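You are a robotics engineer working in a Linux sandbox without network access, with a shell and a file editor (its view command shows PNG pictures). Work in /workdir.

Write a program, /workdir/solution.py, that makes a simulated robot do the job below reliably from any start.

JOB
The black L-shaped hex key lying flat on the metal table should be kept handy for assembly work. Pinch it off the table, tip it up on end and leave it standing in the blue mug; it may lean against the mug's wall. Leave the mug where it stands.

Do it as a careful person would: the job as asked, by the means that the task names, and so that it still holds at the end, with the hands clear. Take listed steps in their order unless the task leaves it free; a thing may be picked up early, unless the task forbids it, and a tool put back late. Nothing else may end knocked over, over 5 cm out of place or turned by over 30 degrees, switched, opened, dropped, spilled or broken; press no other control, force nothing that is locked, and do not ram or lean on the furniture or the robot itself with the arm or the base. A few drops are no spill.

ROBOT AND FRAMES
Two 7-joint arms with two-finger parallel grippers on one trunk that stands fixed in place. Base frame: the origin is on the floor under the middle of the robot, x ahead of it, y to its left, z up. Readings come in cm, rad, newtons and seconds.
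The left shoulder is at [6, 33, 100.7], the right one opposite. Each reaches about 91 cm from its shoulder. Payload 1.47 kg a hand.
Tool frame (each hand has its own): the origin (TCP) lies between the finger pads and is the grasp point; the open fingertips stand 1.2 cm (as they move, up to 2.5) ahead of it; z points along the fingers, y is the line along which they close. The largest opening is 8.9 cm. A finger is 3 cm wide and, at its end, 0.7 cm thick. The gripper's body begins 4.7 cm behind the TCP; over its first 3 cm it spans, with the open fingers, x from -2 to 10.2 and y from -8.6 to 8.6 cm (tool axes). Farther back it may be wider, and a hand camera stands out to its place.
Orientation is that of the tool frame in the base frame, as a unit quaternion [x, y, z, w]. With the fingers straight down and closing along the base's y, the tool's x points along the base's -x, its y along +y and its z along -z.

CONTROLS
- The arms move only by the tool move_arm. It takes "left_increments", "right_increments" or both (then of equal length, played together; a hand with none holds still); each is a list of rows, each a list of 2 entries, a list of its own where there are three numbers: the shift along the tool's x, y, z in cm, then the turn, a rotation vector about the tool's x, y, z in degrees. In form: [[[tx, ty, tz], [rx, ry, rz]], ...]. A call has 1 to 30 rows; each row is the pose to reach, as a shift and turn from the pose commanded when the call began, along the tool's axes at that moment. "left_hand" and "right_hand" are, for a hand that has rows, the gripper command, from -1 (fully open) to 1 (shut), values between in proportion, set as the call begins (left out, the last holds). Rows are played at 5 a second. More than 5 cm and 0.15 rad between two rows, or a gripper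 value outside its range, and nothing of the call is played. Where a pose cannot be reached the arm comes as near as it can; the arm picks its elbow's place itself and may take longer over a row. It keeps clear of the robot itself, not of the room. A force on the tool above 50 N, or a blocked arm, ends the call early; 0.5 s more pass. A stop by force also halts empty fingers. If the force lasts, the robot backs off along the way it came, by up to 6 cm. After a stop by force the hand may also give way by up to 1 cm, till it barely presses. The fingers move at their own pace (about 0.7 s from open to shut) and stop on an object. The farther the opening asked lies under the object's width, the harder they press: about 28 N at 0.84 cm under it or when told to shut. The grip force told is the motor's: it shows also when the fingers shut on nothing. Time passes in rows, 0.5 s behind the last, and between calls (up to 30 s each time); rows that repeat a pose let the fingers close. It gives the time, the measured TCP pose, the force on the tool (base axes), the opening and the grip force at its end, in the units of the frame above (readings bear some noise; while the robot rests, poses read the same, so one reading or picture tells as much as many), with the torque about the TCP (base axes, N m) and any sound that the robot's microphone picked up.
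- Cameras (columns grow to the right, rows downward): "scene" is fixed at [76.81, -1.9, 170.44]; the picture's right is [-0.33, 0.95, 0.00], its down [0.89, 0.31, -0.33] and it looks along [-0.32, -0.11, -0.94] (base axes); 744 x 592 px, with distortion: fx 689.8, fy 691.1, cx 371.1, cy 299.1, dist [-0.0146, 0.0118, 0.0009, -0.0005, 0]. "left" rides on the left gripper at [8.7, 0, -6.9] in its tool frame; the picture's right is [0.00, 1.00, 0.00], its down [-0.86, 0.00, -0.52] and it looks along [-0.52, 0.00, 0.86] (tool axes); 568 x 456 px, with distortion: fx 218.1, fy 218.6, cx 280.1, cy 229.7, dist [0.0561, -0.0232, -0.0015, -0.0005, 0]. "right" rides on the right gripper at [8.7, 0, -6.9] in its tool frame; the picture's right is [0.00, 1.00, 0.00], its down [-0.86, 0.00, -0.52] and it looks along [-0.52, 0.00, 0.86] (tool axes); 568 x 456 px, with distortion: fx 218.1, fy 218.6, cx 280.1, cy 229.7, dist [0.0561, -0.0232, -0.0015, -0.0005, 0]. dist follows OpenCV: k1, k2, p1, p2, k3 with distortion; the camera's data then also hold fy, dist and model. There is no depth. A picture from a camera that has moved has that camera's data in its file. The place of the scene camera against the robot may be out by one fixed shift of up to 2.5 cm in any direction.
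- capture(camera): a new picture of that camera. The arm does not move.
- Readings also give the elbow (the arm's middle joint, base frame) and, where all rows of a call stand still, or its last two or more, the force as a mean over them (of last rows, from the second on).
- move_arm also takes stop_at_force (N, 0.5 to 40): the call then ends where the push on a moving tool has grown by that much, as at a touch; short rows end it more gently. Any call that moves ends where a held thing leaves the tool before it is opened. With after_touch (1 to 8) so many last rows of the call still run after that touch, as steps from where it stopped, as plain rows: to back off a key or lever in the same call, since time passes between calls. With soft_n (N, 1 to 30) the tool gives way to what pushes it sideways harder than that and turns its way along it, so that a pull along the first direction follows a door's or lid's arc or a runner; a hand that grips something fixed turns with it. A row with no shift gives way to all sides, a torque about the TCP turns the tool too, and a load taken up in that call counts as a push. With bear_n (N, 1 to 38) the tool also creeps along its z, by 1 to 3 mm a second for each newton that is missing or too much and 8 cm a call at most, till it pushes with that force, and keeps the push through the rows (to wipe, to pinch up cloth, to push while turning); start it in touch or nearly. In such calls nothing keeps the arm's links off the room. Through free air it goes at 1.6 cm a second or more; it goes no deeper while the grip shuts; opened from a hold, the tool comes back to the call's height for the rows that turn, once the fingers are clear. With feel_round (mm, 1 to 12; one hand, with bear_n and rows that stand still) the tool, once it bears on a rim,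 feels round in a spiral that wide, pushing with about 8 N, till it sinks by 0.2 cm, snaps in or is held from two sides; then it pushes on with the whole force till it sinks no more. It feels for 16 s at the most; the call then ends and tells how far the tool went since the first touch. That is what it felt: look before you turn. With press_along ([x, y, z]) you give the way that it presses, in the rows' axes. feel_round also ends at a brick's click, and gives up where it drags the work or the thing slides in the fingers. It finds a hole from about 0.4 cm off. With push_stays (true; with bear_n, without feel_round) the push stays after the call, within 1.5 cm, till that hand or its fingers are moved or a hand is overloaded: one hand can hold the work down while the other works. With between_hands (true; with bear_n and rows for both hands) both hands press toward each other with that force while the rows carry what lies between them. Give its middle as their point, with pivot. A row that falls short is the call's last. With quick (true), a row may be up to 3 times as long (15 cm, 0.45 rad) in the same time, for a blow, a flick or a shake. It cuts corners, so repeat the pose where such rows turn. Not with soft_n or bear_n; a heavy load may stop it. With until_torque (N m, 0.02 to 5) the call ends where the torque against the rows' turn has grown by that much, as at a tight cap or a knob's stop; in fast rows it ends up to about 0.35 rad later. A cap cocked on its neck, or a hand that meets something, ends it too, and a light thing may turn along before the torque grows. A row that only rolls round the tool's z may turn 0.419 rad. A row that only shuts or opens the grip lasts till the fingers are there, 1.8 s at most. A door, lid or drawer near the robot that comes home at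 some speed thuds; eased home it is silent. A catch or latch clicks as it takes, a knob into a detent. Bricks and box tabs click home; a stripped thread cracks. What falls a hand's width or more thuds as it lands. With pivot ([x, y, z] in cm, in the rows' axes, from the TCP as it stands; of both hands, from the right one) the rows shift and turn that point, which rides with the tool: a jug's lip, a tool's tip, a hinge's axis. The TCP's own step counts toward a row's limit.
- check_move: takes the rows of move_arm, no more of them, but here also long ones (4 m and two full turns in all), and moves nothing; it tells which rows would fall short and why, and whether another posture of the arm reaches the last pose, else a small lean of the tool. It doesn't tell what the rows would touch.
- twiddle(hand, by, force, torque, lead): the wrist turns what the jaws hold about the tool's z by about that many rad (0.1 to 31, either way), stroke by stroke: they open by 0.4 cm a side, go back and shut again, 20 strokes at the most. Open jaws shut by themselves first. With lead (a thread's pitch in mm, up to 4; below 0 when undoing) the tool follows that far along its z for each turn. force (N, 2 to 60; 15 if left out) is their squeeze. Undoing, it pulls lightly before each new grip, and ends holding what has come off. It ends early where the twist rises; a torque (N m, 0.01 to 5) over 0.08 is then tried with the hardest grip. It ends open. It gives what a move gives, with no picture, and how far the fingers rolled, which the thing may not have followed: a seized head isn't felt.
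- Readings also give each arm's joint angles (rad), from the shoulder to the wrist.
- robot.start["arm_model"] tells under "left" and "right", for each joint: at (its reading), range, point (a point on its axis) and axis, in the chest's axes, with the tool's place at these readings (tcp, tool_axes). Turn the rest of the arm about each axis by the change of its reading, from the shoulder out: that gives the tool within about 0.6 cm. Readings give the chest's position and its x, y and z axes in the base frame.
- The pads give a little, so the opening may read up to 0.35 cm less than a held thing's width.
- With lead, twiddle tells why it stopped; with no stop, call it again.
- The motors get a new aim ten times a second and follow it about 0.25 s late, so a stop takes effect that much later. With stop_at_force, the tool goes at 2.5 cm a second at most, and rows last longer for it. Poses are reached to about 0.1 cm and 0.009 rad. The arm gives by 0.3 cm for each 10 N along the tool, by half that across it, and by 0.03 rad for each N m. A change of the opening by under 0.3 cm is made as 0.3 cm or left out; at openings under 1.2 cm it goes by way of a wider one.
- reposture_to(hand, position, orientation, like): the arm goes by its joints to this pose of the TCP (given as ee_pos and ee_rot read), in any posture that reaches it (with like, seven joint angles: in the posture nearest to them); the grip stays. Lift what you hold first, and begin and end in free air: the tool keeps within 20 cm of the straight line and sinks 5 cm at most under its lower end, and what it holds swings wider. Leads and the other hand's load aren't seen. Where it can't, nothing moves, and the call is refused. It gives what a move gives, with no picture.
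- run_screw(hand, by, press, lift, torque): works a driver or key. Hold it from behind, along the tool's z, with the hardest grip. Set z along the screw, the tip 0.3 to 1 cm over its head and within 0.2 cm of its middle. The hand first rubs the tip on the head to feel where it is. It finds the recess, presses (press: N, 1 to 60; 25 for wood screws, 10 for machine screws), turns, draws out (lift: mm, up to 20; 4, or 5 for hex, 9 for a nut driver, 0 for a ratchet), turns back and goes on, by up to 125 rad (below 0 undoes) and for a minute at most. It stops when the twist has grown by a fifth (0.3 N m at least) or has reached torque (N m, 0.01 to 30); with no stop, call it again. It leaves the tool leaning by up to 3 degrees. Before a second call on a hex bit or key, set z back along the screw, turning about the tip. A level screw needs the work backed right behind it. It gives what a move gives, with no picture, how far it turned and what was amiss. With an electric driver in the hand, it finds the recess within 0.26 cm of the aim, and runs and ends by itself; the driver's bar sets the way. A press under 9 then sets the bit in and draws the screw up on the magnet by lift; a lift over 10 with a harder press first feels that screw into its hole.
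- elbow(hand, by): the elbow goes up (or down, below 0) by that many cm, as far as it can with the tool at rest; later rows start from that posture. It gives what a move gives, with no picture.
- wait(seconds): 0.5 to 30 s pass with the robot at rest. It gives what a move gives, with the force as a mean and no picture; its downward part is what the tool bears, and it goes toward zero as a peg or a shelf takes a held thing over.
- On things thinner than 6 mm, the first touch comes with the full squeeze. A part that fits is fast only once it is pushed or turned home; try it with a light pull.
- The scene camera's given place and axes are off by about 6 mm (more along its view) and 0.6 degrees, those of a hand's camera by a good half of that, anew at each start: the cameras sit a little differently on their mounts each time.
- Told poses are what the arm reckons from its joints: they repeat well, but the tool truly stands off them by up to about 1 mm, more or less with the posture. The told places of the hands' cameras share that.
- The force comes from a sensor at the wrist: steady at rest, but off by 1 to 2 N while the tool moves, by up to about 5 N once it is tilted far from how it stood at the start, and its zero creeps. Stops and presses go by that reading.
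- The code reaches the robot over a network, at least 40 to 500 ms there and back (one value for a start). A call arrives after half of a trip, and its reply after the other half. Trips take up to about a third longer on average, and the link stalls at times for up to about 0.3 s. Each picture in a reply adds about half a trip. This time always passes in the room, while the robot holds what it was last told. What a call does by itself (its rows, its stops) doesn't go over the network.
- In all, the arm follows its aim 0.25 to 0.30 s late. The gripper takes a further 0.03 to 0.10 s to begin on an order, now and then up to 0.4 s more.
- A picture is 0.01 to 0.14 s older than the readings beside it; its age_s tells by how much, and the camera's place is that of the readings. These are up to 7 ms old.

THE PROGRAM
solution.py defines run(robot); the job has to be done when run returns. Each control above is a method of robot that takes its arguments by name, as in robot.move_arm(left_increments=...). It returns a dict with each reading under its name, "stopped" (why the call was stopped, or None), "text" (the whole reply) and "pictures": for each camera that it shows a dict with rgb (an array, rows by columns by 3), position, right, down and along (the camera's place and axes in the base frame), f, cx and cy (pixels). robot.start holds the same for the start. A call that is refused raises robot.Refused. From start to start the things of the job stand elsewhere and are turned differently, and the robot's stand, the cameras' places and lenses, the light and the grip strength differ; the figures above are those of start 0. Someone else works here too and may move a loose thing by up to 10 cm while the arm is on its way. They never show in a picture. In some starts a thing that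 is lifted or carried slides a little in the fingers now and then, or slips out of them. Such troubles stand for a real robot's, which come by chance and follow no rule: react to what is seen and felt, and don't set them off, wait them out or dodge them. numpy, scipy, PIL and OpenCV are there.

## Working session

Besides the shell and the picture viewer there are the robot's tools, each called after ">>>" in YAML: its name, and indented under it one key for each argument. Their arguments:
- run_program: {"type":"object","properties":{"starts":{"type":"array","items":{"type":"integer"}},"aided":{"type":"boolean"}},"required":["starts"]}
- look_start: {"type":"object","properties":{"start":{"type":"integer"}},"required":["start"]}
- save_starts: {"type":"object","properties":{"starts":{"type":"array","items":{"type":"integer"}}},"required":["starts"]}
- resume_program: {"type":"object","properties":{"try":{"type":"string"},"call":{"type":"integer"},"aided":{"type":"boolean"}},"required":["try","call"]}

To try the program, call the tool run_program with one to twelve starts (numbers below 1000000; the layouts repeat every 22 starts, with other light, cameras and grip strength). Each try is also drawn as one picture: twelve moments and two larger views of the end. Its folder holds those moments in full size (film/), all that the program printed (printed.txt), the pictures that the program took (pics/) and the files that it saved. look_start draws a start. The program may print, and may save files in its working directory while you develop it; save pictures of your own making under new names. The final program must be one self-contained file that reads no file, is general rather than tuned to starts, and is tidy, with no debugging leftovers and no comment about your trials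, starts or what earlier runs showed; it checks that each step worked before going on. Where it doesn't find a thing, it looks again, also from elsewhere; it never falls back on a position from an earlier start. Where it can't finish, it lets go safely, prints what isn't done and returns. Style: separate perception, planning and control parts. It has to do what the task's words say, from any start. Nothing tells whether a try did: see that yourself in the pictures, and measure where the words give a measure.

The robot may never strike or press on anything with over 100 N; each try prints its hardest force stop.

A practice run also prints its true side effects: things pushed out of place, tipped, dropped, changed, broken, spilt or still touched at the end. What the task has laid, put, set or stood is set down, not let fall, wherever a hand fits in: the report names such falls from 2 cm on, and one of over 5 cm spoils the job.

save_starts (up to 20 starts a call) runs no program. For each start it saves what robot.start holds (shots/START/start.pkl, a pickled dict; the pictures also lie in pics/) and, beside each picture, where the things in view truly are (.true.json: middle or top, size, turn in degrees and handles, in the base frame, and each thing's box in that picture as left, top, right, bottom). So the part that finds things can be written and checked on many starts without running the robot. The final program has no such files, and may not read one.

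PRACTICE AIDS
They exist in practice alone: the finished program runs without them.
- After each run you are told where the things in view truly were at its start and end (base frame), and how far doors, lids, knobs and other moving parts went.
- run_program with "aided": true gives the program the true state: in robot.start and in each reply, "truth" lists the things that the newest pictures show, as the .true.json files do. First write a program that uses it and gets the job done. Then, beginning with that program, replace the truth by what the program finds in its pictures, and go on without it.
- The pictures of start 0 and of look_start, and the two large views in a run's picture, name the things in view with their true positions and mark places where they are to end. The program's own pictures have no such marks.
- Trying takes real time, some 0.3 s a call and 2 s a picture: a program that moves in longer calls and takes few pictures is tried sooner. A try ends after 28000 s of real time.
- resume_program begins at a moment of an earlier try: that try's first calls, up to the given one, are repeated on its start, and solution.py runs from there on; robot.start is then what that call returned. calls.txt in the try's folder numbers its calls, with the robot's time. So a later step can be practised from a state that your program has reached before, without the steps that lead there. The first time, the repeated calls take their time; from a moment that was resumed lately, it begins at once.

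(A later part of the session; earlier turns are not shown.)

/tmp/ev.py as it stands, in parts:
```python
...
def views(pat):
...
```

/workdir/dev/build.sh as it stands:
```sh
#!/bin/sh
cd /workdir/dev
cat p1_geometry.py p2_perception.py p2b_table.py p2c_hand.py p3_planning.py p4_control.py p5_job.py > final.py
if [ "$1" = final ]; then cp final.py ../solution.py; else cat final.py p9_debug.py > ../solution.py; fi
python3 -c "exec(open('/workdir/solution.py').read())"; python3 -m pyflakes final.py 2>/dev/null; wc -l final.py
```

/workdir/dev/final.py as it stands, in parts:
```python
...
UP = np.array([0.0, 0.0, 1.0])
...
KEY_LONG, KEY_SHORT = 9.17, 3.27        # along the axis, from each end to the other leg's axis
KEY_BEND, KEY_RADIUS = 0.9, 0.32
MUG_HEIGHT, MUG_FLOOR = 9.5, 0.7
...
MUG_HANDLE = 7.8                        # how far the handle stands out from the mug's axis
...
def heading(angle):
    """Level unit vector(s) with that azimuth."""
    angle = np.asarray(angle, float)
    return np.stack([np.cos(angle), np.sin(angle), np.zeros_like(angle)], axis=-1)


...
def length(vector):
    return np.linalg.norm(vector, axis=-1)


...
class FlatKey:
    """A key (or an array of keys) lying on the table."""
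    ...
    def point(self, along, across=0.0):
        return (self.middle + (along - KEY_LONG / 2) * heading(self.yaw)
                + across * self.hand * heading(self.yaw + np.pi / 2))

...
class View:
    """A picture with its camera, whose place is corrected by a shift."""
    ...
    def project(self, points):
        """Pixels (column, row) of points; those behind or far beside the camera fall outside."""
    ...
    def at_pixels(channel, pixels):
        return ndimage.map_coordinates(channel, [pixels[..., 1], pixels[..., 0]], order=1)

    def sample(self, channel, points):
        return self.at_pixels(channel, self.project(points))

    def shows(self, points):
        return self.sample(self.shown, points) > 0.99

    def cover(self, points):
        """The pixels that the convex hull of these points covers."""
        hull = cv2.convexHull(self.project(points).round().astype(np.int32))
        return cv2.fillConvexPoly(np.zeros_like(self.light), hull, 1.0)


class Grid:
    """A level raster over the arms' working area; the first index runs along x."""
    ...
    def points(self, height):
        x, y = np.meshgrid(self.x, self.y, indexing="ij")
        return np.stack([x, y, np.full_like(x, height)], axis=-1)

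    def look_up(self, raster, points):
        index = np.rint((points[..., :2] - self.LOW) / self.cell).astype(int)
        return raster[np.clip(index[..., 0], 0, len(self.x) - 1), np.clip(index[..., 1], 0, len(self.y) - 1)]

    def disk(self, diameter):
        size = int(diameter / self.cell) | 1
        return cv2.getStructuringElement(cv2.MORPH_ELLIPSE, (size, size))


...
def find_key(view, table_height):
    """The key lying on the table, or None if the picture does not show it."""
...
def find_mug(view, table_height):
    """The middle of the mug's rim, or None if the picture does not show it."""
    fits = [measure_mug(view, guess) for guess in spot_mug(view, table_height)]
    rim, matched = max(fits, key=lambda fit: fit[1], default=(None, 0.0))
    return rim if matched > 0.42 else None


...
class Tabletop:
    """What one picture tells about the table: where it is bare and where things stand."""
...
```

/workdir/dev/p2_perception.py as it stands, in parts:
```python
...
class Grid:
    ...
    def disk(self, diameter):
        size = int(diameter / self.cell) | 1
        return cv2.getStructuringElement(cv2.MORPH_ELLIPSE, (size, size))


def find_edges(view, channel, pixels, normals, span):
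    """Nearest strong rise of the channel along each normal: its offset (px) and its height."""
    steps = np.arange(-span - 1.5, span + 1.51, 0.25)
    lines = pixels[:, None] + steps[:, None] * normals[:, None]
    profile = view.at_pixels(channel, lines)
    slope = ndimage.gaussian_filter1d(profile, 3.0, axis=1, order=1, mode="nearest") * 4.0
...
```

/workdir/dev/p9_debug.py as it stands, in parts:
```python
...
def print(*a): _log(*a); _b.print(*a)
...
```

View /tmp/a.png

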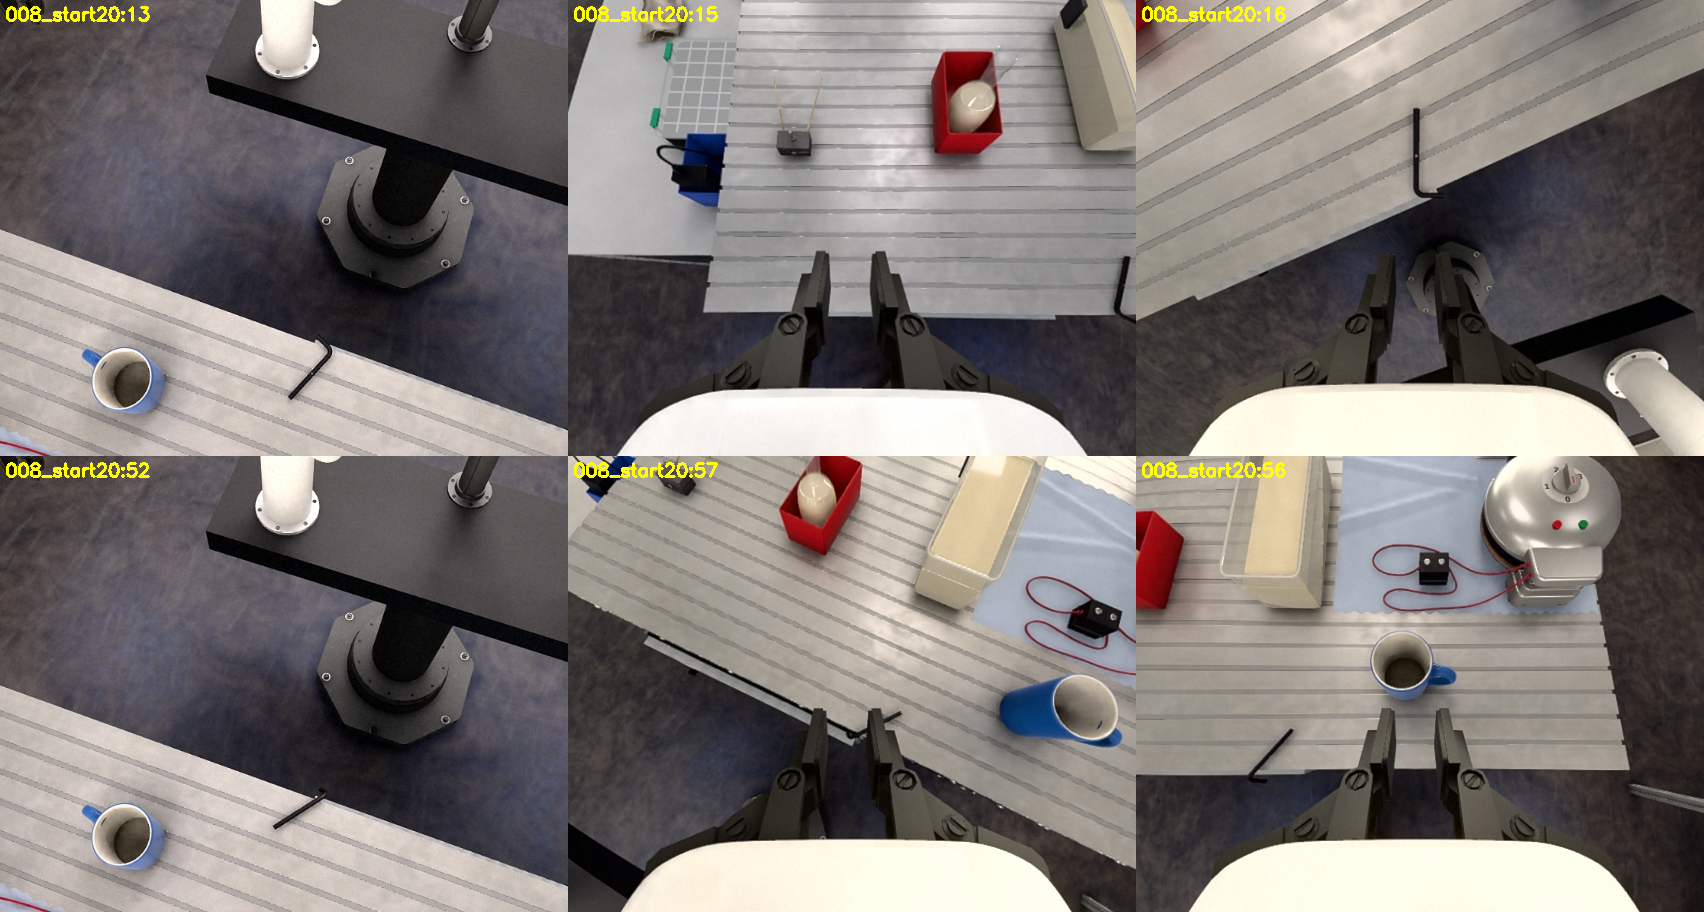

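```bash
cd /workdir; cat /tmp/ev.py; cat /tmp/t3.py; cat > /tmp/t5.py <<'E'
import pickle,numpy as np,cv2
exec(open('/workdir/dev/final.py').read())
G=pickle.load(open('/workdir/runs/008_start20/log.pkl','rb'))
out=[]
for i,key in ((5,FlatKey(np.array([71.7,-13.5,85.3]),np.radians(80),1)),(39,FlatKey(np.array([64.4,-8.3,85.3]),np.radians(156),1))):
    v=View(G[i]['pic'],np.array([1.2,0.7,0])); rim=find_mug(v,85.)
    T=Tabletop(v,key,rim); P=T.grid.points(85.)
    rgb=np.stack([v.sample(v.rgb[...,c],P) for c in (2,1,0)],-1)
    a=rgb.copy(); a[T._room>0]*=[0.6,1,0.6]; a[T._to_things==0]=a[T._to_things==0]*0.5+[0,0,120]
    out.append(a[::-1,::-1])
cv2.imwrite('/tmp/a.png',cv2.resize(np.vstack(out),None,fx=2,fy=2))
E
python3 /tmp/t5.py
```

```text
import pickle,glob,sys,json
exec(open('/workdir/dev/final.py').read())
np.set_printoptions(precision=2,suppress=True,linewidth=150)
def tmug(t):
    m=[x for x in t if x['name']=='mug' and 'top' in x]
    return np.array(m[0]['top'])+[0,0,8.8] if m else None
def views(pat):
    for d in sorted(glob.glob(pat)):
        G=pickle.load(open(d+'/log.pkl','rb')); sh={'left':np.zeros(3),'right':np.zeros(3)}
        for i,g in enumerate(G):
            c=g['cam']
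            if c=='scene': yield d[-12:],i,g,View(g['pic']),None; continue
            P=Pose(np.array(g['last'][c+'_ee_pos']),Rotation.from_quat(g['last'][c+'_ee_rot']).as_matrix()); w=g['last'][c+'_grip_width']
            if abs(w-2.4)<0.15:
                s=measure_camera_shift(g['pic'],P); sh[c]=sh[c] if s is None else s
            yield d[-12:],i,g,hand_view(g['pic'],P,sh[c],w),P
import pickle,json,time,sys
for f in 'p1_geometry p2_perception p2b_table p2c_hand p3_planning'.split(): exec(open(f'/workdir/dev/{f}.py').read())
np.set_printoptions(precision=1,suppress=True,linewidth=150)
SH={'left':np.array([6,33,100.7]),'right':np.array([6,-33,100.7])}
def ps(p): return '%s(%.1f,%.1f,f%.0f,p%.0f)'%(p.side[0],p.along,p.across,np.degrees(p.facing),np.degrees(p.pitch))
for i in range(int(sys.argv[1]),int(sys.argv[2])):
    s=pickle.load(open(f'/workdir/shots/{i}/start.pkl','rb'))
    t=json.load(open(f'/workdir/shots/{i}/pics/000_scene.true.json'))['things']
    m=[x for x in t if x['name']=='mug' and 'top' in x][0]
    v=View(s['pictures']['scene']); w=World(SH); w.key=find_key(v,85); w.rim=find_mug(v,85); w.table=Tabletop(v,w.key,w.rim)
    sh=np.array(m['top'])+[0,0,8.8]-w.rim; w.table.shift=sh; w.rim=w.rim+sh; w.key=replace(w.key,middle=w.key.middle+sh)
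    t0=time.time(); out=''
    for n in range(4):
        P=Planner(w); p=P.best_pinch()
        if p is None: out+=' NONE'; break
        po=p.pose(w.key); c=clearances(w,p.side,po)
        out+=' %s sl%.1f cl%.0f/%.0f'%(ps(p),slack(SH[p.side],po),c[0],c[1])
        if p.at_tip:
            I=plan_insertion(w,p.side,p.key_in_hand(1)); z=I.seated.axes[:,2]
            out+=' => tilt%.0f c%.1f sl%.1f/%.1f th2 %.0f sw%.0f'%(np.degrees(np.arcsin(-(I.seated.axes@p.key_in_hand(1).axes)[2,0])),I.cost,slack(SH[p.side],I.seated),slack(SH[p.side],I.gate),np.degrees(np.arccos(-z[2])),np.degrees(wrap(azimuth(z)-azimuth(w.rim-SH[p.side])))); break
        w.key,_=P.best_spot(p,w.key.middle); out+=' ->%s y%.0f sl%.1f rm%.0f|'%(w.key.middle[:2],np.degrees(w.key.yaw),slack(SH[p.side],p.pose(w.key)),w.table.room(w.key.middle))
    print(i,out,'t%.1f'%(time.time()-t0))[ WARN:0@0.739] global loadsave.cpp:1063 imwrite_ Unsupported depth image for selected encoder is fallbacked to CV_8U.
```

View /tmp/a.png

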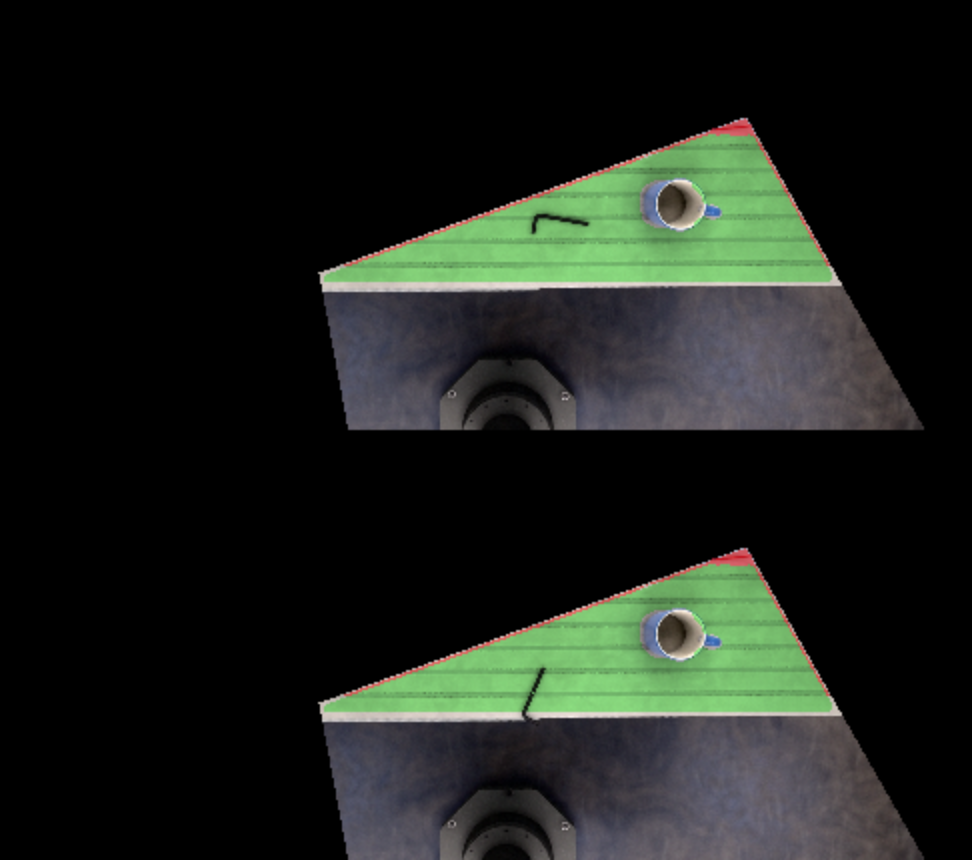

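```bash
cd /workdir/dev; mkdir -p old; cp final.py old/final_v1.py; cat > p2b_table.py <<'E'
# ---- the table -----------------------------------------------------------------------

def bare_table(view, grid, key):
    """Rasters of the cells that a view shows, and of the evenly coloured ones that join the table around the key."""
    cells = grid.points(key.middle[2] - KEY_RADIUS)
    pixels = view.project(cells)
    shown = view.shows(cells) & (length((cells - view.place)[..., :2]) < 1.6 * (view.place[2] - cells[..., 2]))
    shown = cv2.erode(shown.astype(np.uint8), grid.disk(2.0)) > 0
    colours = np.stack([view.at_pixels(cv2.GaussianBlur(view.rgb[..., i], (0, 0), 1.0), pixels)
                        for i in range(3)], axis=-1)
    even = cv2.morphologyEx(colours, cv2.MORPH_CLOSE, grid.disk(1.8))       # wipes out slots and key
    black = (colours.max(axis=-1) < 0.5 * even.max(axis=-1)) & (length(cells - key.middle) > 7.0)
    level = np.log(cv2.GaussianBlur(even, (0, 0), 0.7) + 10.0)
    around = np.array([key.point(u, v) for u in range(10) for v in (-1.5, 1.5)])
    around = around[np.argsort(grid.look_up(level, around).mean(axis=-1))[len(around) // 2:]]
    against = level - np.median(grid.look_up(level, around), axis=0)
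    steep = cv2.morphologyEx(level.mean(axis=-1), cv2.MORPH_GRADIENT, grid.disk(1.2))
    plain = shown & ~black & (steep < 0.16) & (np.ptp(against, axis=-1) < 0.1) & (against.mean(axis=-1) > -0.55)
    labels, _ = ndimage.label(cv2.morphologyEx(plain.astype(np.uint8), cv2.MORPH_OPEN, grid.disk(2.5)))
    seeds = grid.look_up(labels, around)
    bare = np.isin(labels, seeds[seeds > 0]).astype(np.uint8)
    return shown, cv2.morphologyEx(bare, cv2.MORPH_CLOSE, grid.disk(2.5)) > 0


class Tabletop:
    """What some views tell about the table: where it begins, where it is bare and where things stand."""

    def __init__(self, views, key, rim):
        self.grid = grid = Grid(0.35)
        cells = grid.points(key.middle[2] - KEY_RADIUS)
        ring = rim + (MUG_HANDLE + 1.0) * heading(np.linspace(0, 2 * np.pi, 16))
        shown, bare, judged = np.zeros((3,) + cells.shape[:2], bool)
        for view in views:
            in_view, bare_in_view = bare_table(view, grid, key)
            shown |= in_view
            bare |= bare_in_view
            # The mug is accounted for by itself, so what it hides is neither bare nor cluttered.
            judged |= in_view & (view.sample(view.cover(np.vstack([ring, ring - MUG_HEIGHT * UP])), cells) == 0)

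        # The table begins at a straight edge that faces the robot, and ends where that edge ends.
        from_key = abs(grid.y - key.middle[1])
        rows = bare.any(axis=0) & (from_key < abs(rim[1] - key.middle[1]) + 10.0)
        front = np.percentile(grid.x[bare.argmax(axis=0)[rows]], 60) if rows.any() else np.inf
        self.front = min(front, key.middle[0], rim[0])
        behind, well_behind = (grid.x > self.front)[:, None], (grid.x > self.front + 3.0)[:, None]
        stretches, _ = ndimage.label(((bare | shown & ~judged) & behind & ~well_behind).any(axis=0) | (from_key < 5.0))
        stretch = stretches == stretches[from_key.argmin()]

        self._room = ndimage.distance_transform_edt(bare & behind & stretch) * grid.cell
        self._to_things = ndimage.distance_transform_edt(bare | ~judged | ~well_behind) * grid.cell
        self._to_unseen = ndimage.distance_transform_edt(shown | ~well_behind) * grid.cell

    def room(self, points):
        """How far the bare table reaches around each point."""
        return self.grid.look_up(self._room, points)

    def distance_to_clutter(self, points):
        """Level distance to the nearest thing; what the views leave out counts as a bit farther."""
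        return np.minimum(self.grid.look_up(self._to_things, points), self.grid.look_up(self._to_unseen, points) + 3.0)

    def avoid(self, point):
        """Take note that the table is not bare at this point."""
        self._room = np.minimum(self._room, length((self.grid.points(0.0) - point)[..., :2]))


E
./build.sh; cat > /tmp/t5.py <<'E'
import sys,time
exec(open('/tmp/ev.py').read())
def case(n):
    d=glob.glob(f'/workdir/runs/00[678]_start{n}')[0]
    it=views(d); _,_,g0,v0,_=next(it); _,_,g1,v1,_=next(it)
    k0=find_key(v0,85.); k1=find_key(v1,85.); sh=(k1.middle-k0.middle)
    v0=View(v0.picture,sh); return [v0,v1],k1,find_mug(v0,85.)
if __name__=='__main__':
  out=[]
  for n in sys.argv[1:]:
    V,key,rim=case(n)
    t=time.time(); T=Tabletop(V,key,rim); print(n,round(T.front,1),round(time.time()-t,2),end='; '); P=T.grid.points(85.)
    rgb=[np.stack([v.sample(v.rgb[...,c]*v.shown,P) for c in (2,1,0)],-1) for v in V]
    a=np.where(V[0].shows(P)[...,None],rgb[0],rgb[1]); a[T._room>0]*=[0.6,1,0.6]; a[T._to_things==0]=a[T._to_things==0]*0.6+[0,0,90]
    out.append(a[::-1,::-1])
  while len(out)%3: out.append(out[0]*0)
  cv2.imwrite('/tmp/a.png',np.vstack([np.hstack(out[i:i+3]) for i in range(0,len(out),3)]).clip(0,255).astype(np.uint8))
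E
python3 /tmp/t5.py 0 1 2 3 4 5 6 7 8 9 10 11 12 13 14 15 16 17 18 19 20 21
```

```text
1223 final.py
0 56.0 0.23; 1 60.6 0.21; 2 55.7 0.23; 3 55.7 0.22; 4 64.8 0.23; 5 55.7 0.22; 6 55.7 0.21; 7 55.0 0.21; 8 58.8 0.23; 9 55.7 0.21; 10 55.7 0.23; 11 65.5 0.24; 12 59.9 0.27; 13 61.3 0.19; 14 65.1 0.23; 15 65.5 0.24; 16 59.9 0.23; 17 65.5 0.24; 18 55.0 0.23; 19 60.9 0.22; 20 60.6 0.24; 21 60.6 0.24; 
```

View /tmp/a.png

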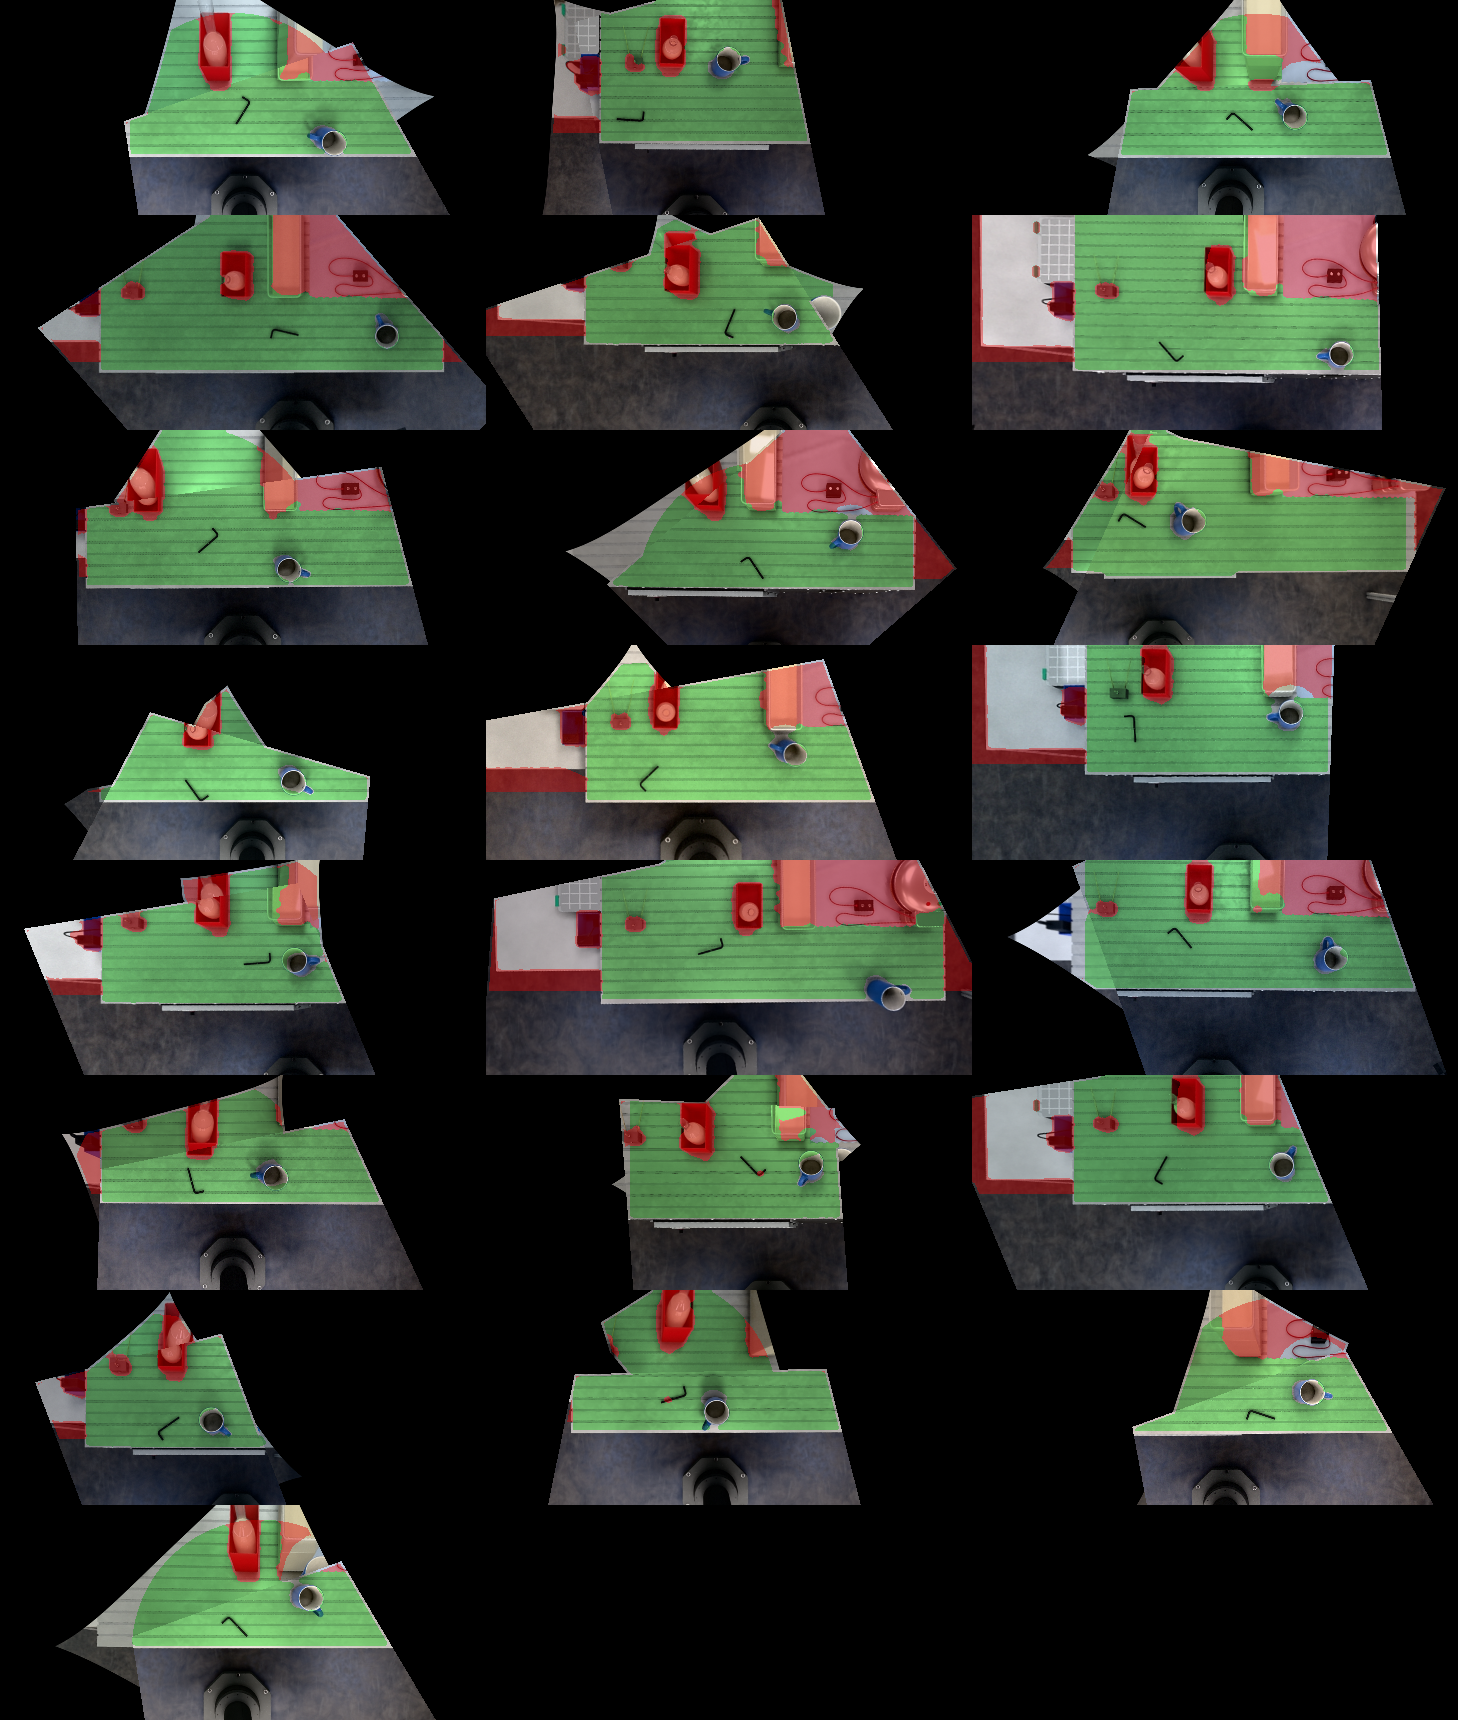

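```bash
cd /workdir/dev; python3 - <<'E'
s=open('p2b_table.py').read()
a=s.index("        shown, bare, judged = np.zeros"); b=s.index("        # The table begins")
s=s[:a]+'''        near_key = length(cells - key.point(0.55 * KEY_LONG, 0.8)) < 6.5
        shown, bare, taken = np.zeros((3,) + cells.shape[:2], bool)
        for view in views:
            in_view, bare_in_view = bare_table(view, grid, key)
            # Mug and key are accounted for by themselves, so what they hide does not count as taken.
            behind_mug = view.sample(view.cover(np.vstack([ring, ring - MUG_HEIGHT * UP])), cells) > 0
            shown |= in_view
            bare |= bare_in_view
            taken |= in_view & ~bare_in_view & ~behind_mug & ~near_key
        bare &= ~taken

'''+s[b:]
s=s.replace("((bare | shown & ~judged) & behind","(shown & ~taken & behind").replace("& ~well_behind).any(axis=0) | (from_key < 5.0))","& ~well_behind).any(axis=0) | (from_key < 5.0))")
s=s.replace("edt(bare | ~judged | ~well_behind)","edt(~taken | ~well_behind)")
open('p2b_table.py','w').write(s)
E
./build.sh; python3 /tmp/t5.py 0 1 2 3 4 5 6 7 8 9 10 11 12 13 14 15 16 17 18 19 20 21
```

```text
1226 final.py
0 56.0 0.25; 1 60.6 0.23; 2 55.7 0.21; 3 55.7 0.22; 4 65.1 0.22; 5 56.0 0.22; 6 55.7 0.24; 7 55.0 0.23; 8 60.9 0.24; 9 55.7 0.17; 10 55.7 0.28; 11 65.8 0.23; 12 60.6 0.18; 13 61.3 0.26; 14 65.5 0.25; 15 65.8 0.23; 16 60.6 0.15; 17 65.8 0.27; 18 55.0 0.25; 19 60.9 0.24; 20 60.6 0.24; 21 60.6 0.22; 
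```

View /tmp/a.png

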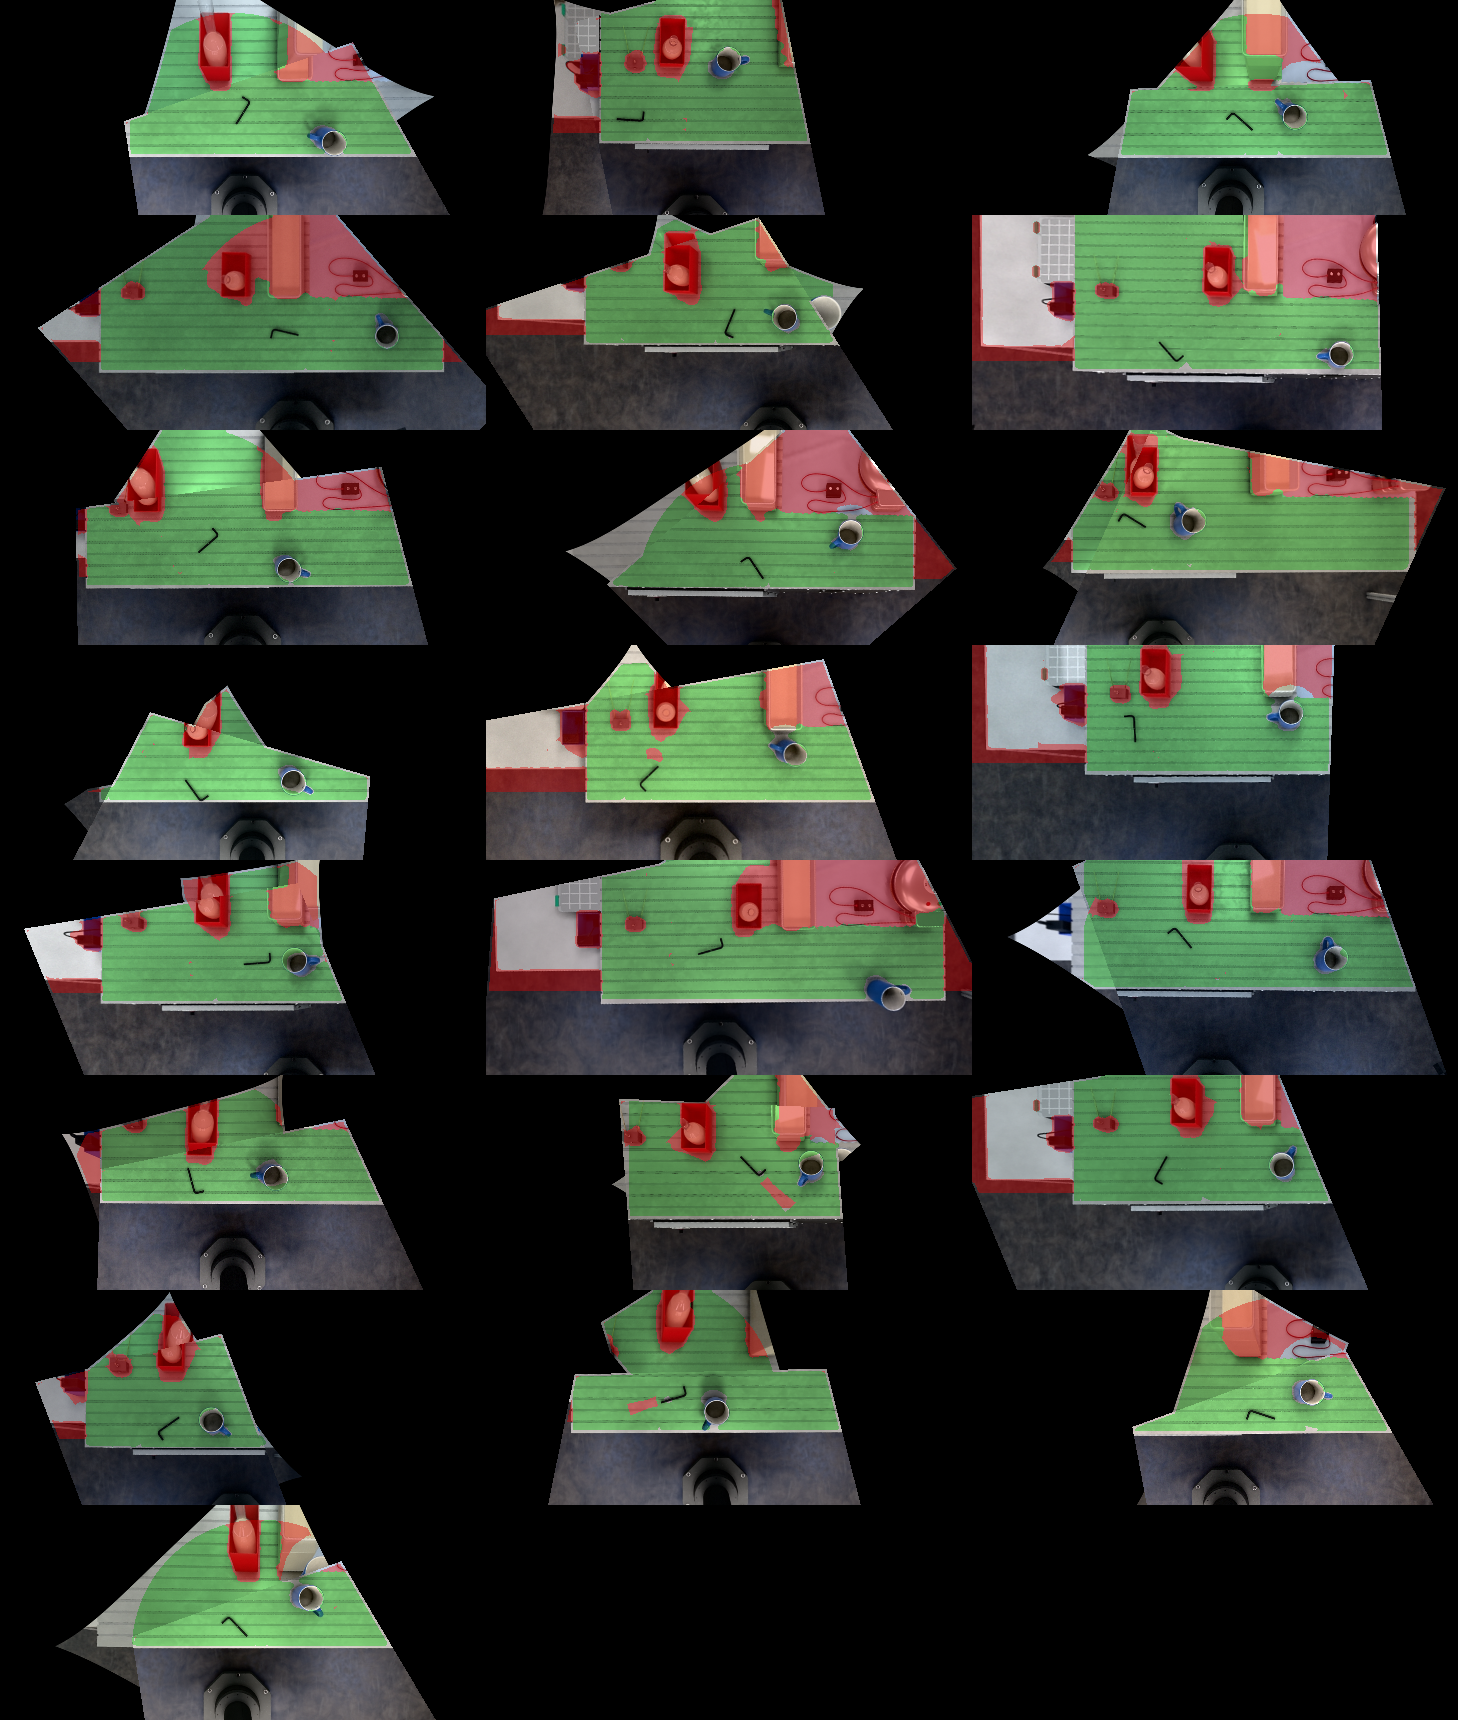

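```bash
cd /workdir/dev; python3 - <<'E'
s=open('p2b_table.py').read()
s=s.replace("""    shown = cv2.erode(shown.astype(np.uint8), grid.disk(2.0)) > 0
""","""    shown = grid.grow(grid.shrink(shown, 4.0), 3.0)         # without its border and its narrow strips
""")
s=s.replace("""    labels, _ = ndimage.label(cv2.morphologyEx(plain.astype(np.uint8), cv2.MORPH_OPEN, grid.disk(2.5)))
    seeds = grid.look_up(labels, around)
    bare = np.isin(labels, seeds[seeds > 0]).astype(np.uint8)
    return shown, cv2.morphologyEx(bare, cv2.MORPH_CLOSE, grid.disk(2.5)) > 0
""","""    labels, _ = ndimage.label(grid.grow(grid.shrink(plain, 1.2), 1.2))
    seeds = grid.look_up(labels, around)
    return shown, grid.shrink(grid.grow(np.isin(labels, seeds[seeds > 0]), 1.2), 1.2)
""")
s=s.replace("""        bare &= ~taken
""","""        taken = grid.shrink(grid.grow(grid.shrink(taken, 0.5), 5.0), 4.5) & ~near_key      # no specks, no narrow gaps
        bare &= ~taken
""")
open('p2b_table.py','w').write(s)
s=open('p2_perception.py').read()
s=s.replace("""        return cv2.getStructuringElement(cv2.MORPH_ELLIPSE, (size, size))
""","""        return cv2.getStructuringElement(cv2.MORPH_ELLIPSE, (size, size))

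    def grow(self, region, by):
        return cv2.dilate(region.astype(np.uint8), self.disk(2 * by + self.cell)) > 0

    def shrink(self, region, by):
        return ~self.grow(~region, by)
""")
open('p2_perception.py','w').write(s)
E
./build.sh; python3 /tmp/t5.py 0 1 2 3 4 7 8 9 10 11 12 13 14 16 18 19 20 21
```

```text
1232 final.py
0 56.0 0.21; 1 60.6 0.21; 2 55.7 0.21; 3 55.7 0.25; 4 65.1 0.23; 7 55.0 0.21; 8 60.9 0.21; 9 55.7 0.2; 10 55.7 0.23; 11 65.8 0.26; 12 60.6 0.22; 13 61.3 0.28; 14 65.5 0.44; 16 60.6 0.25; 18 55.0 0.31; 19 60.9 0.22; 20 60.6 0.31; 21 60.6 0.47; 
```

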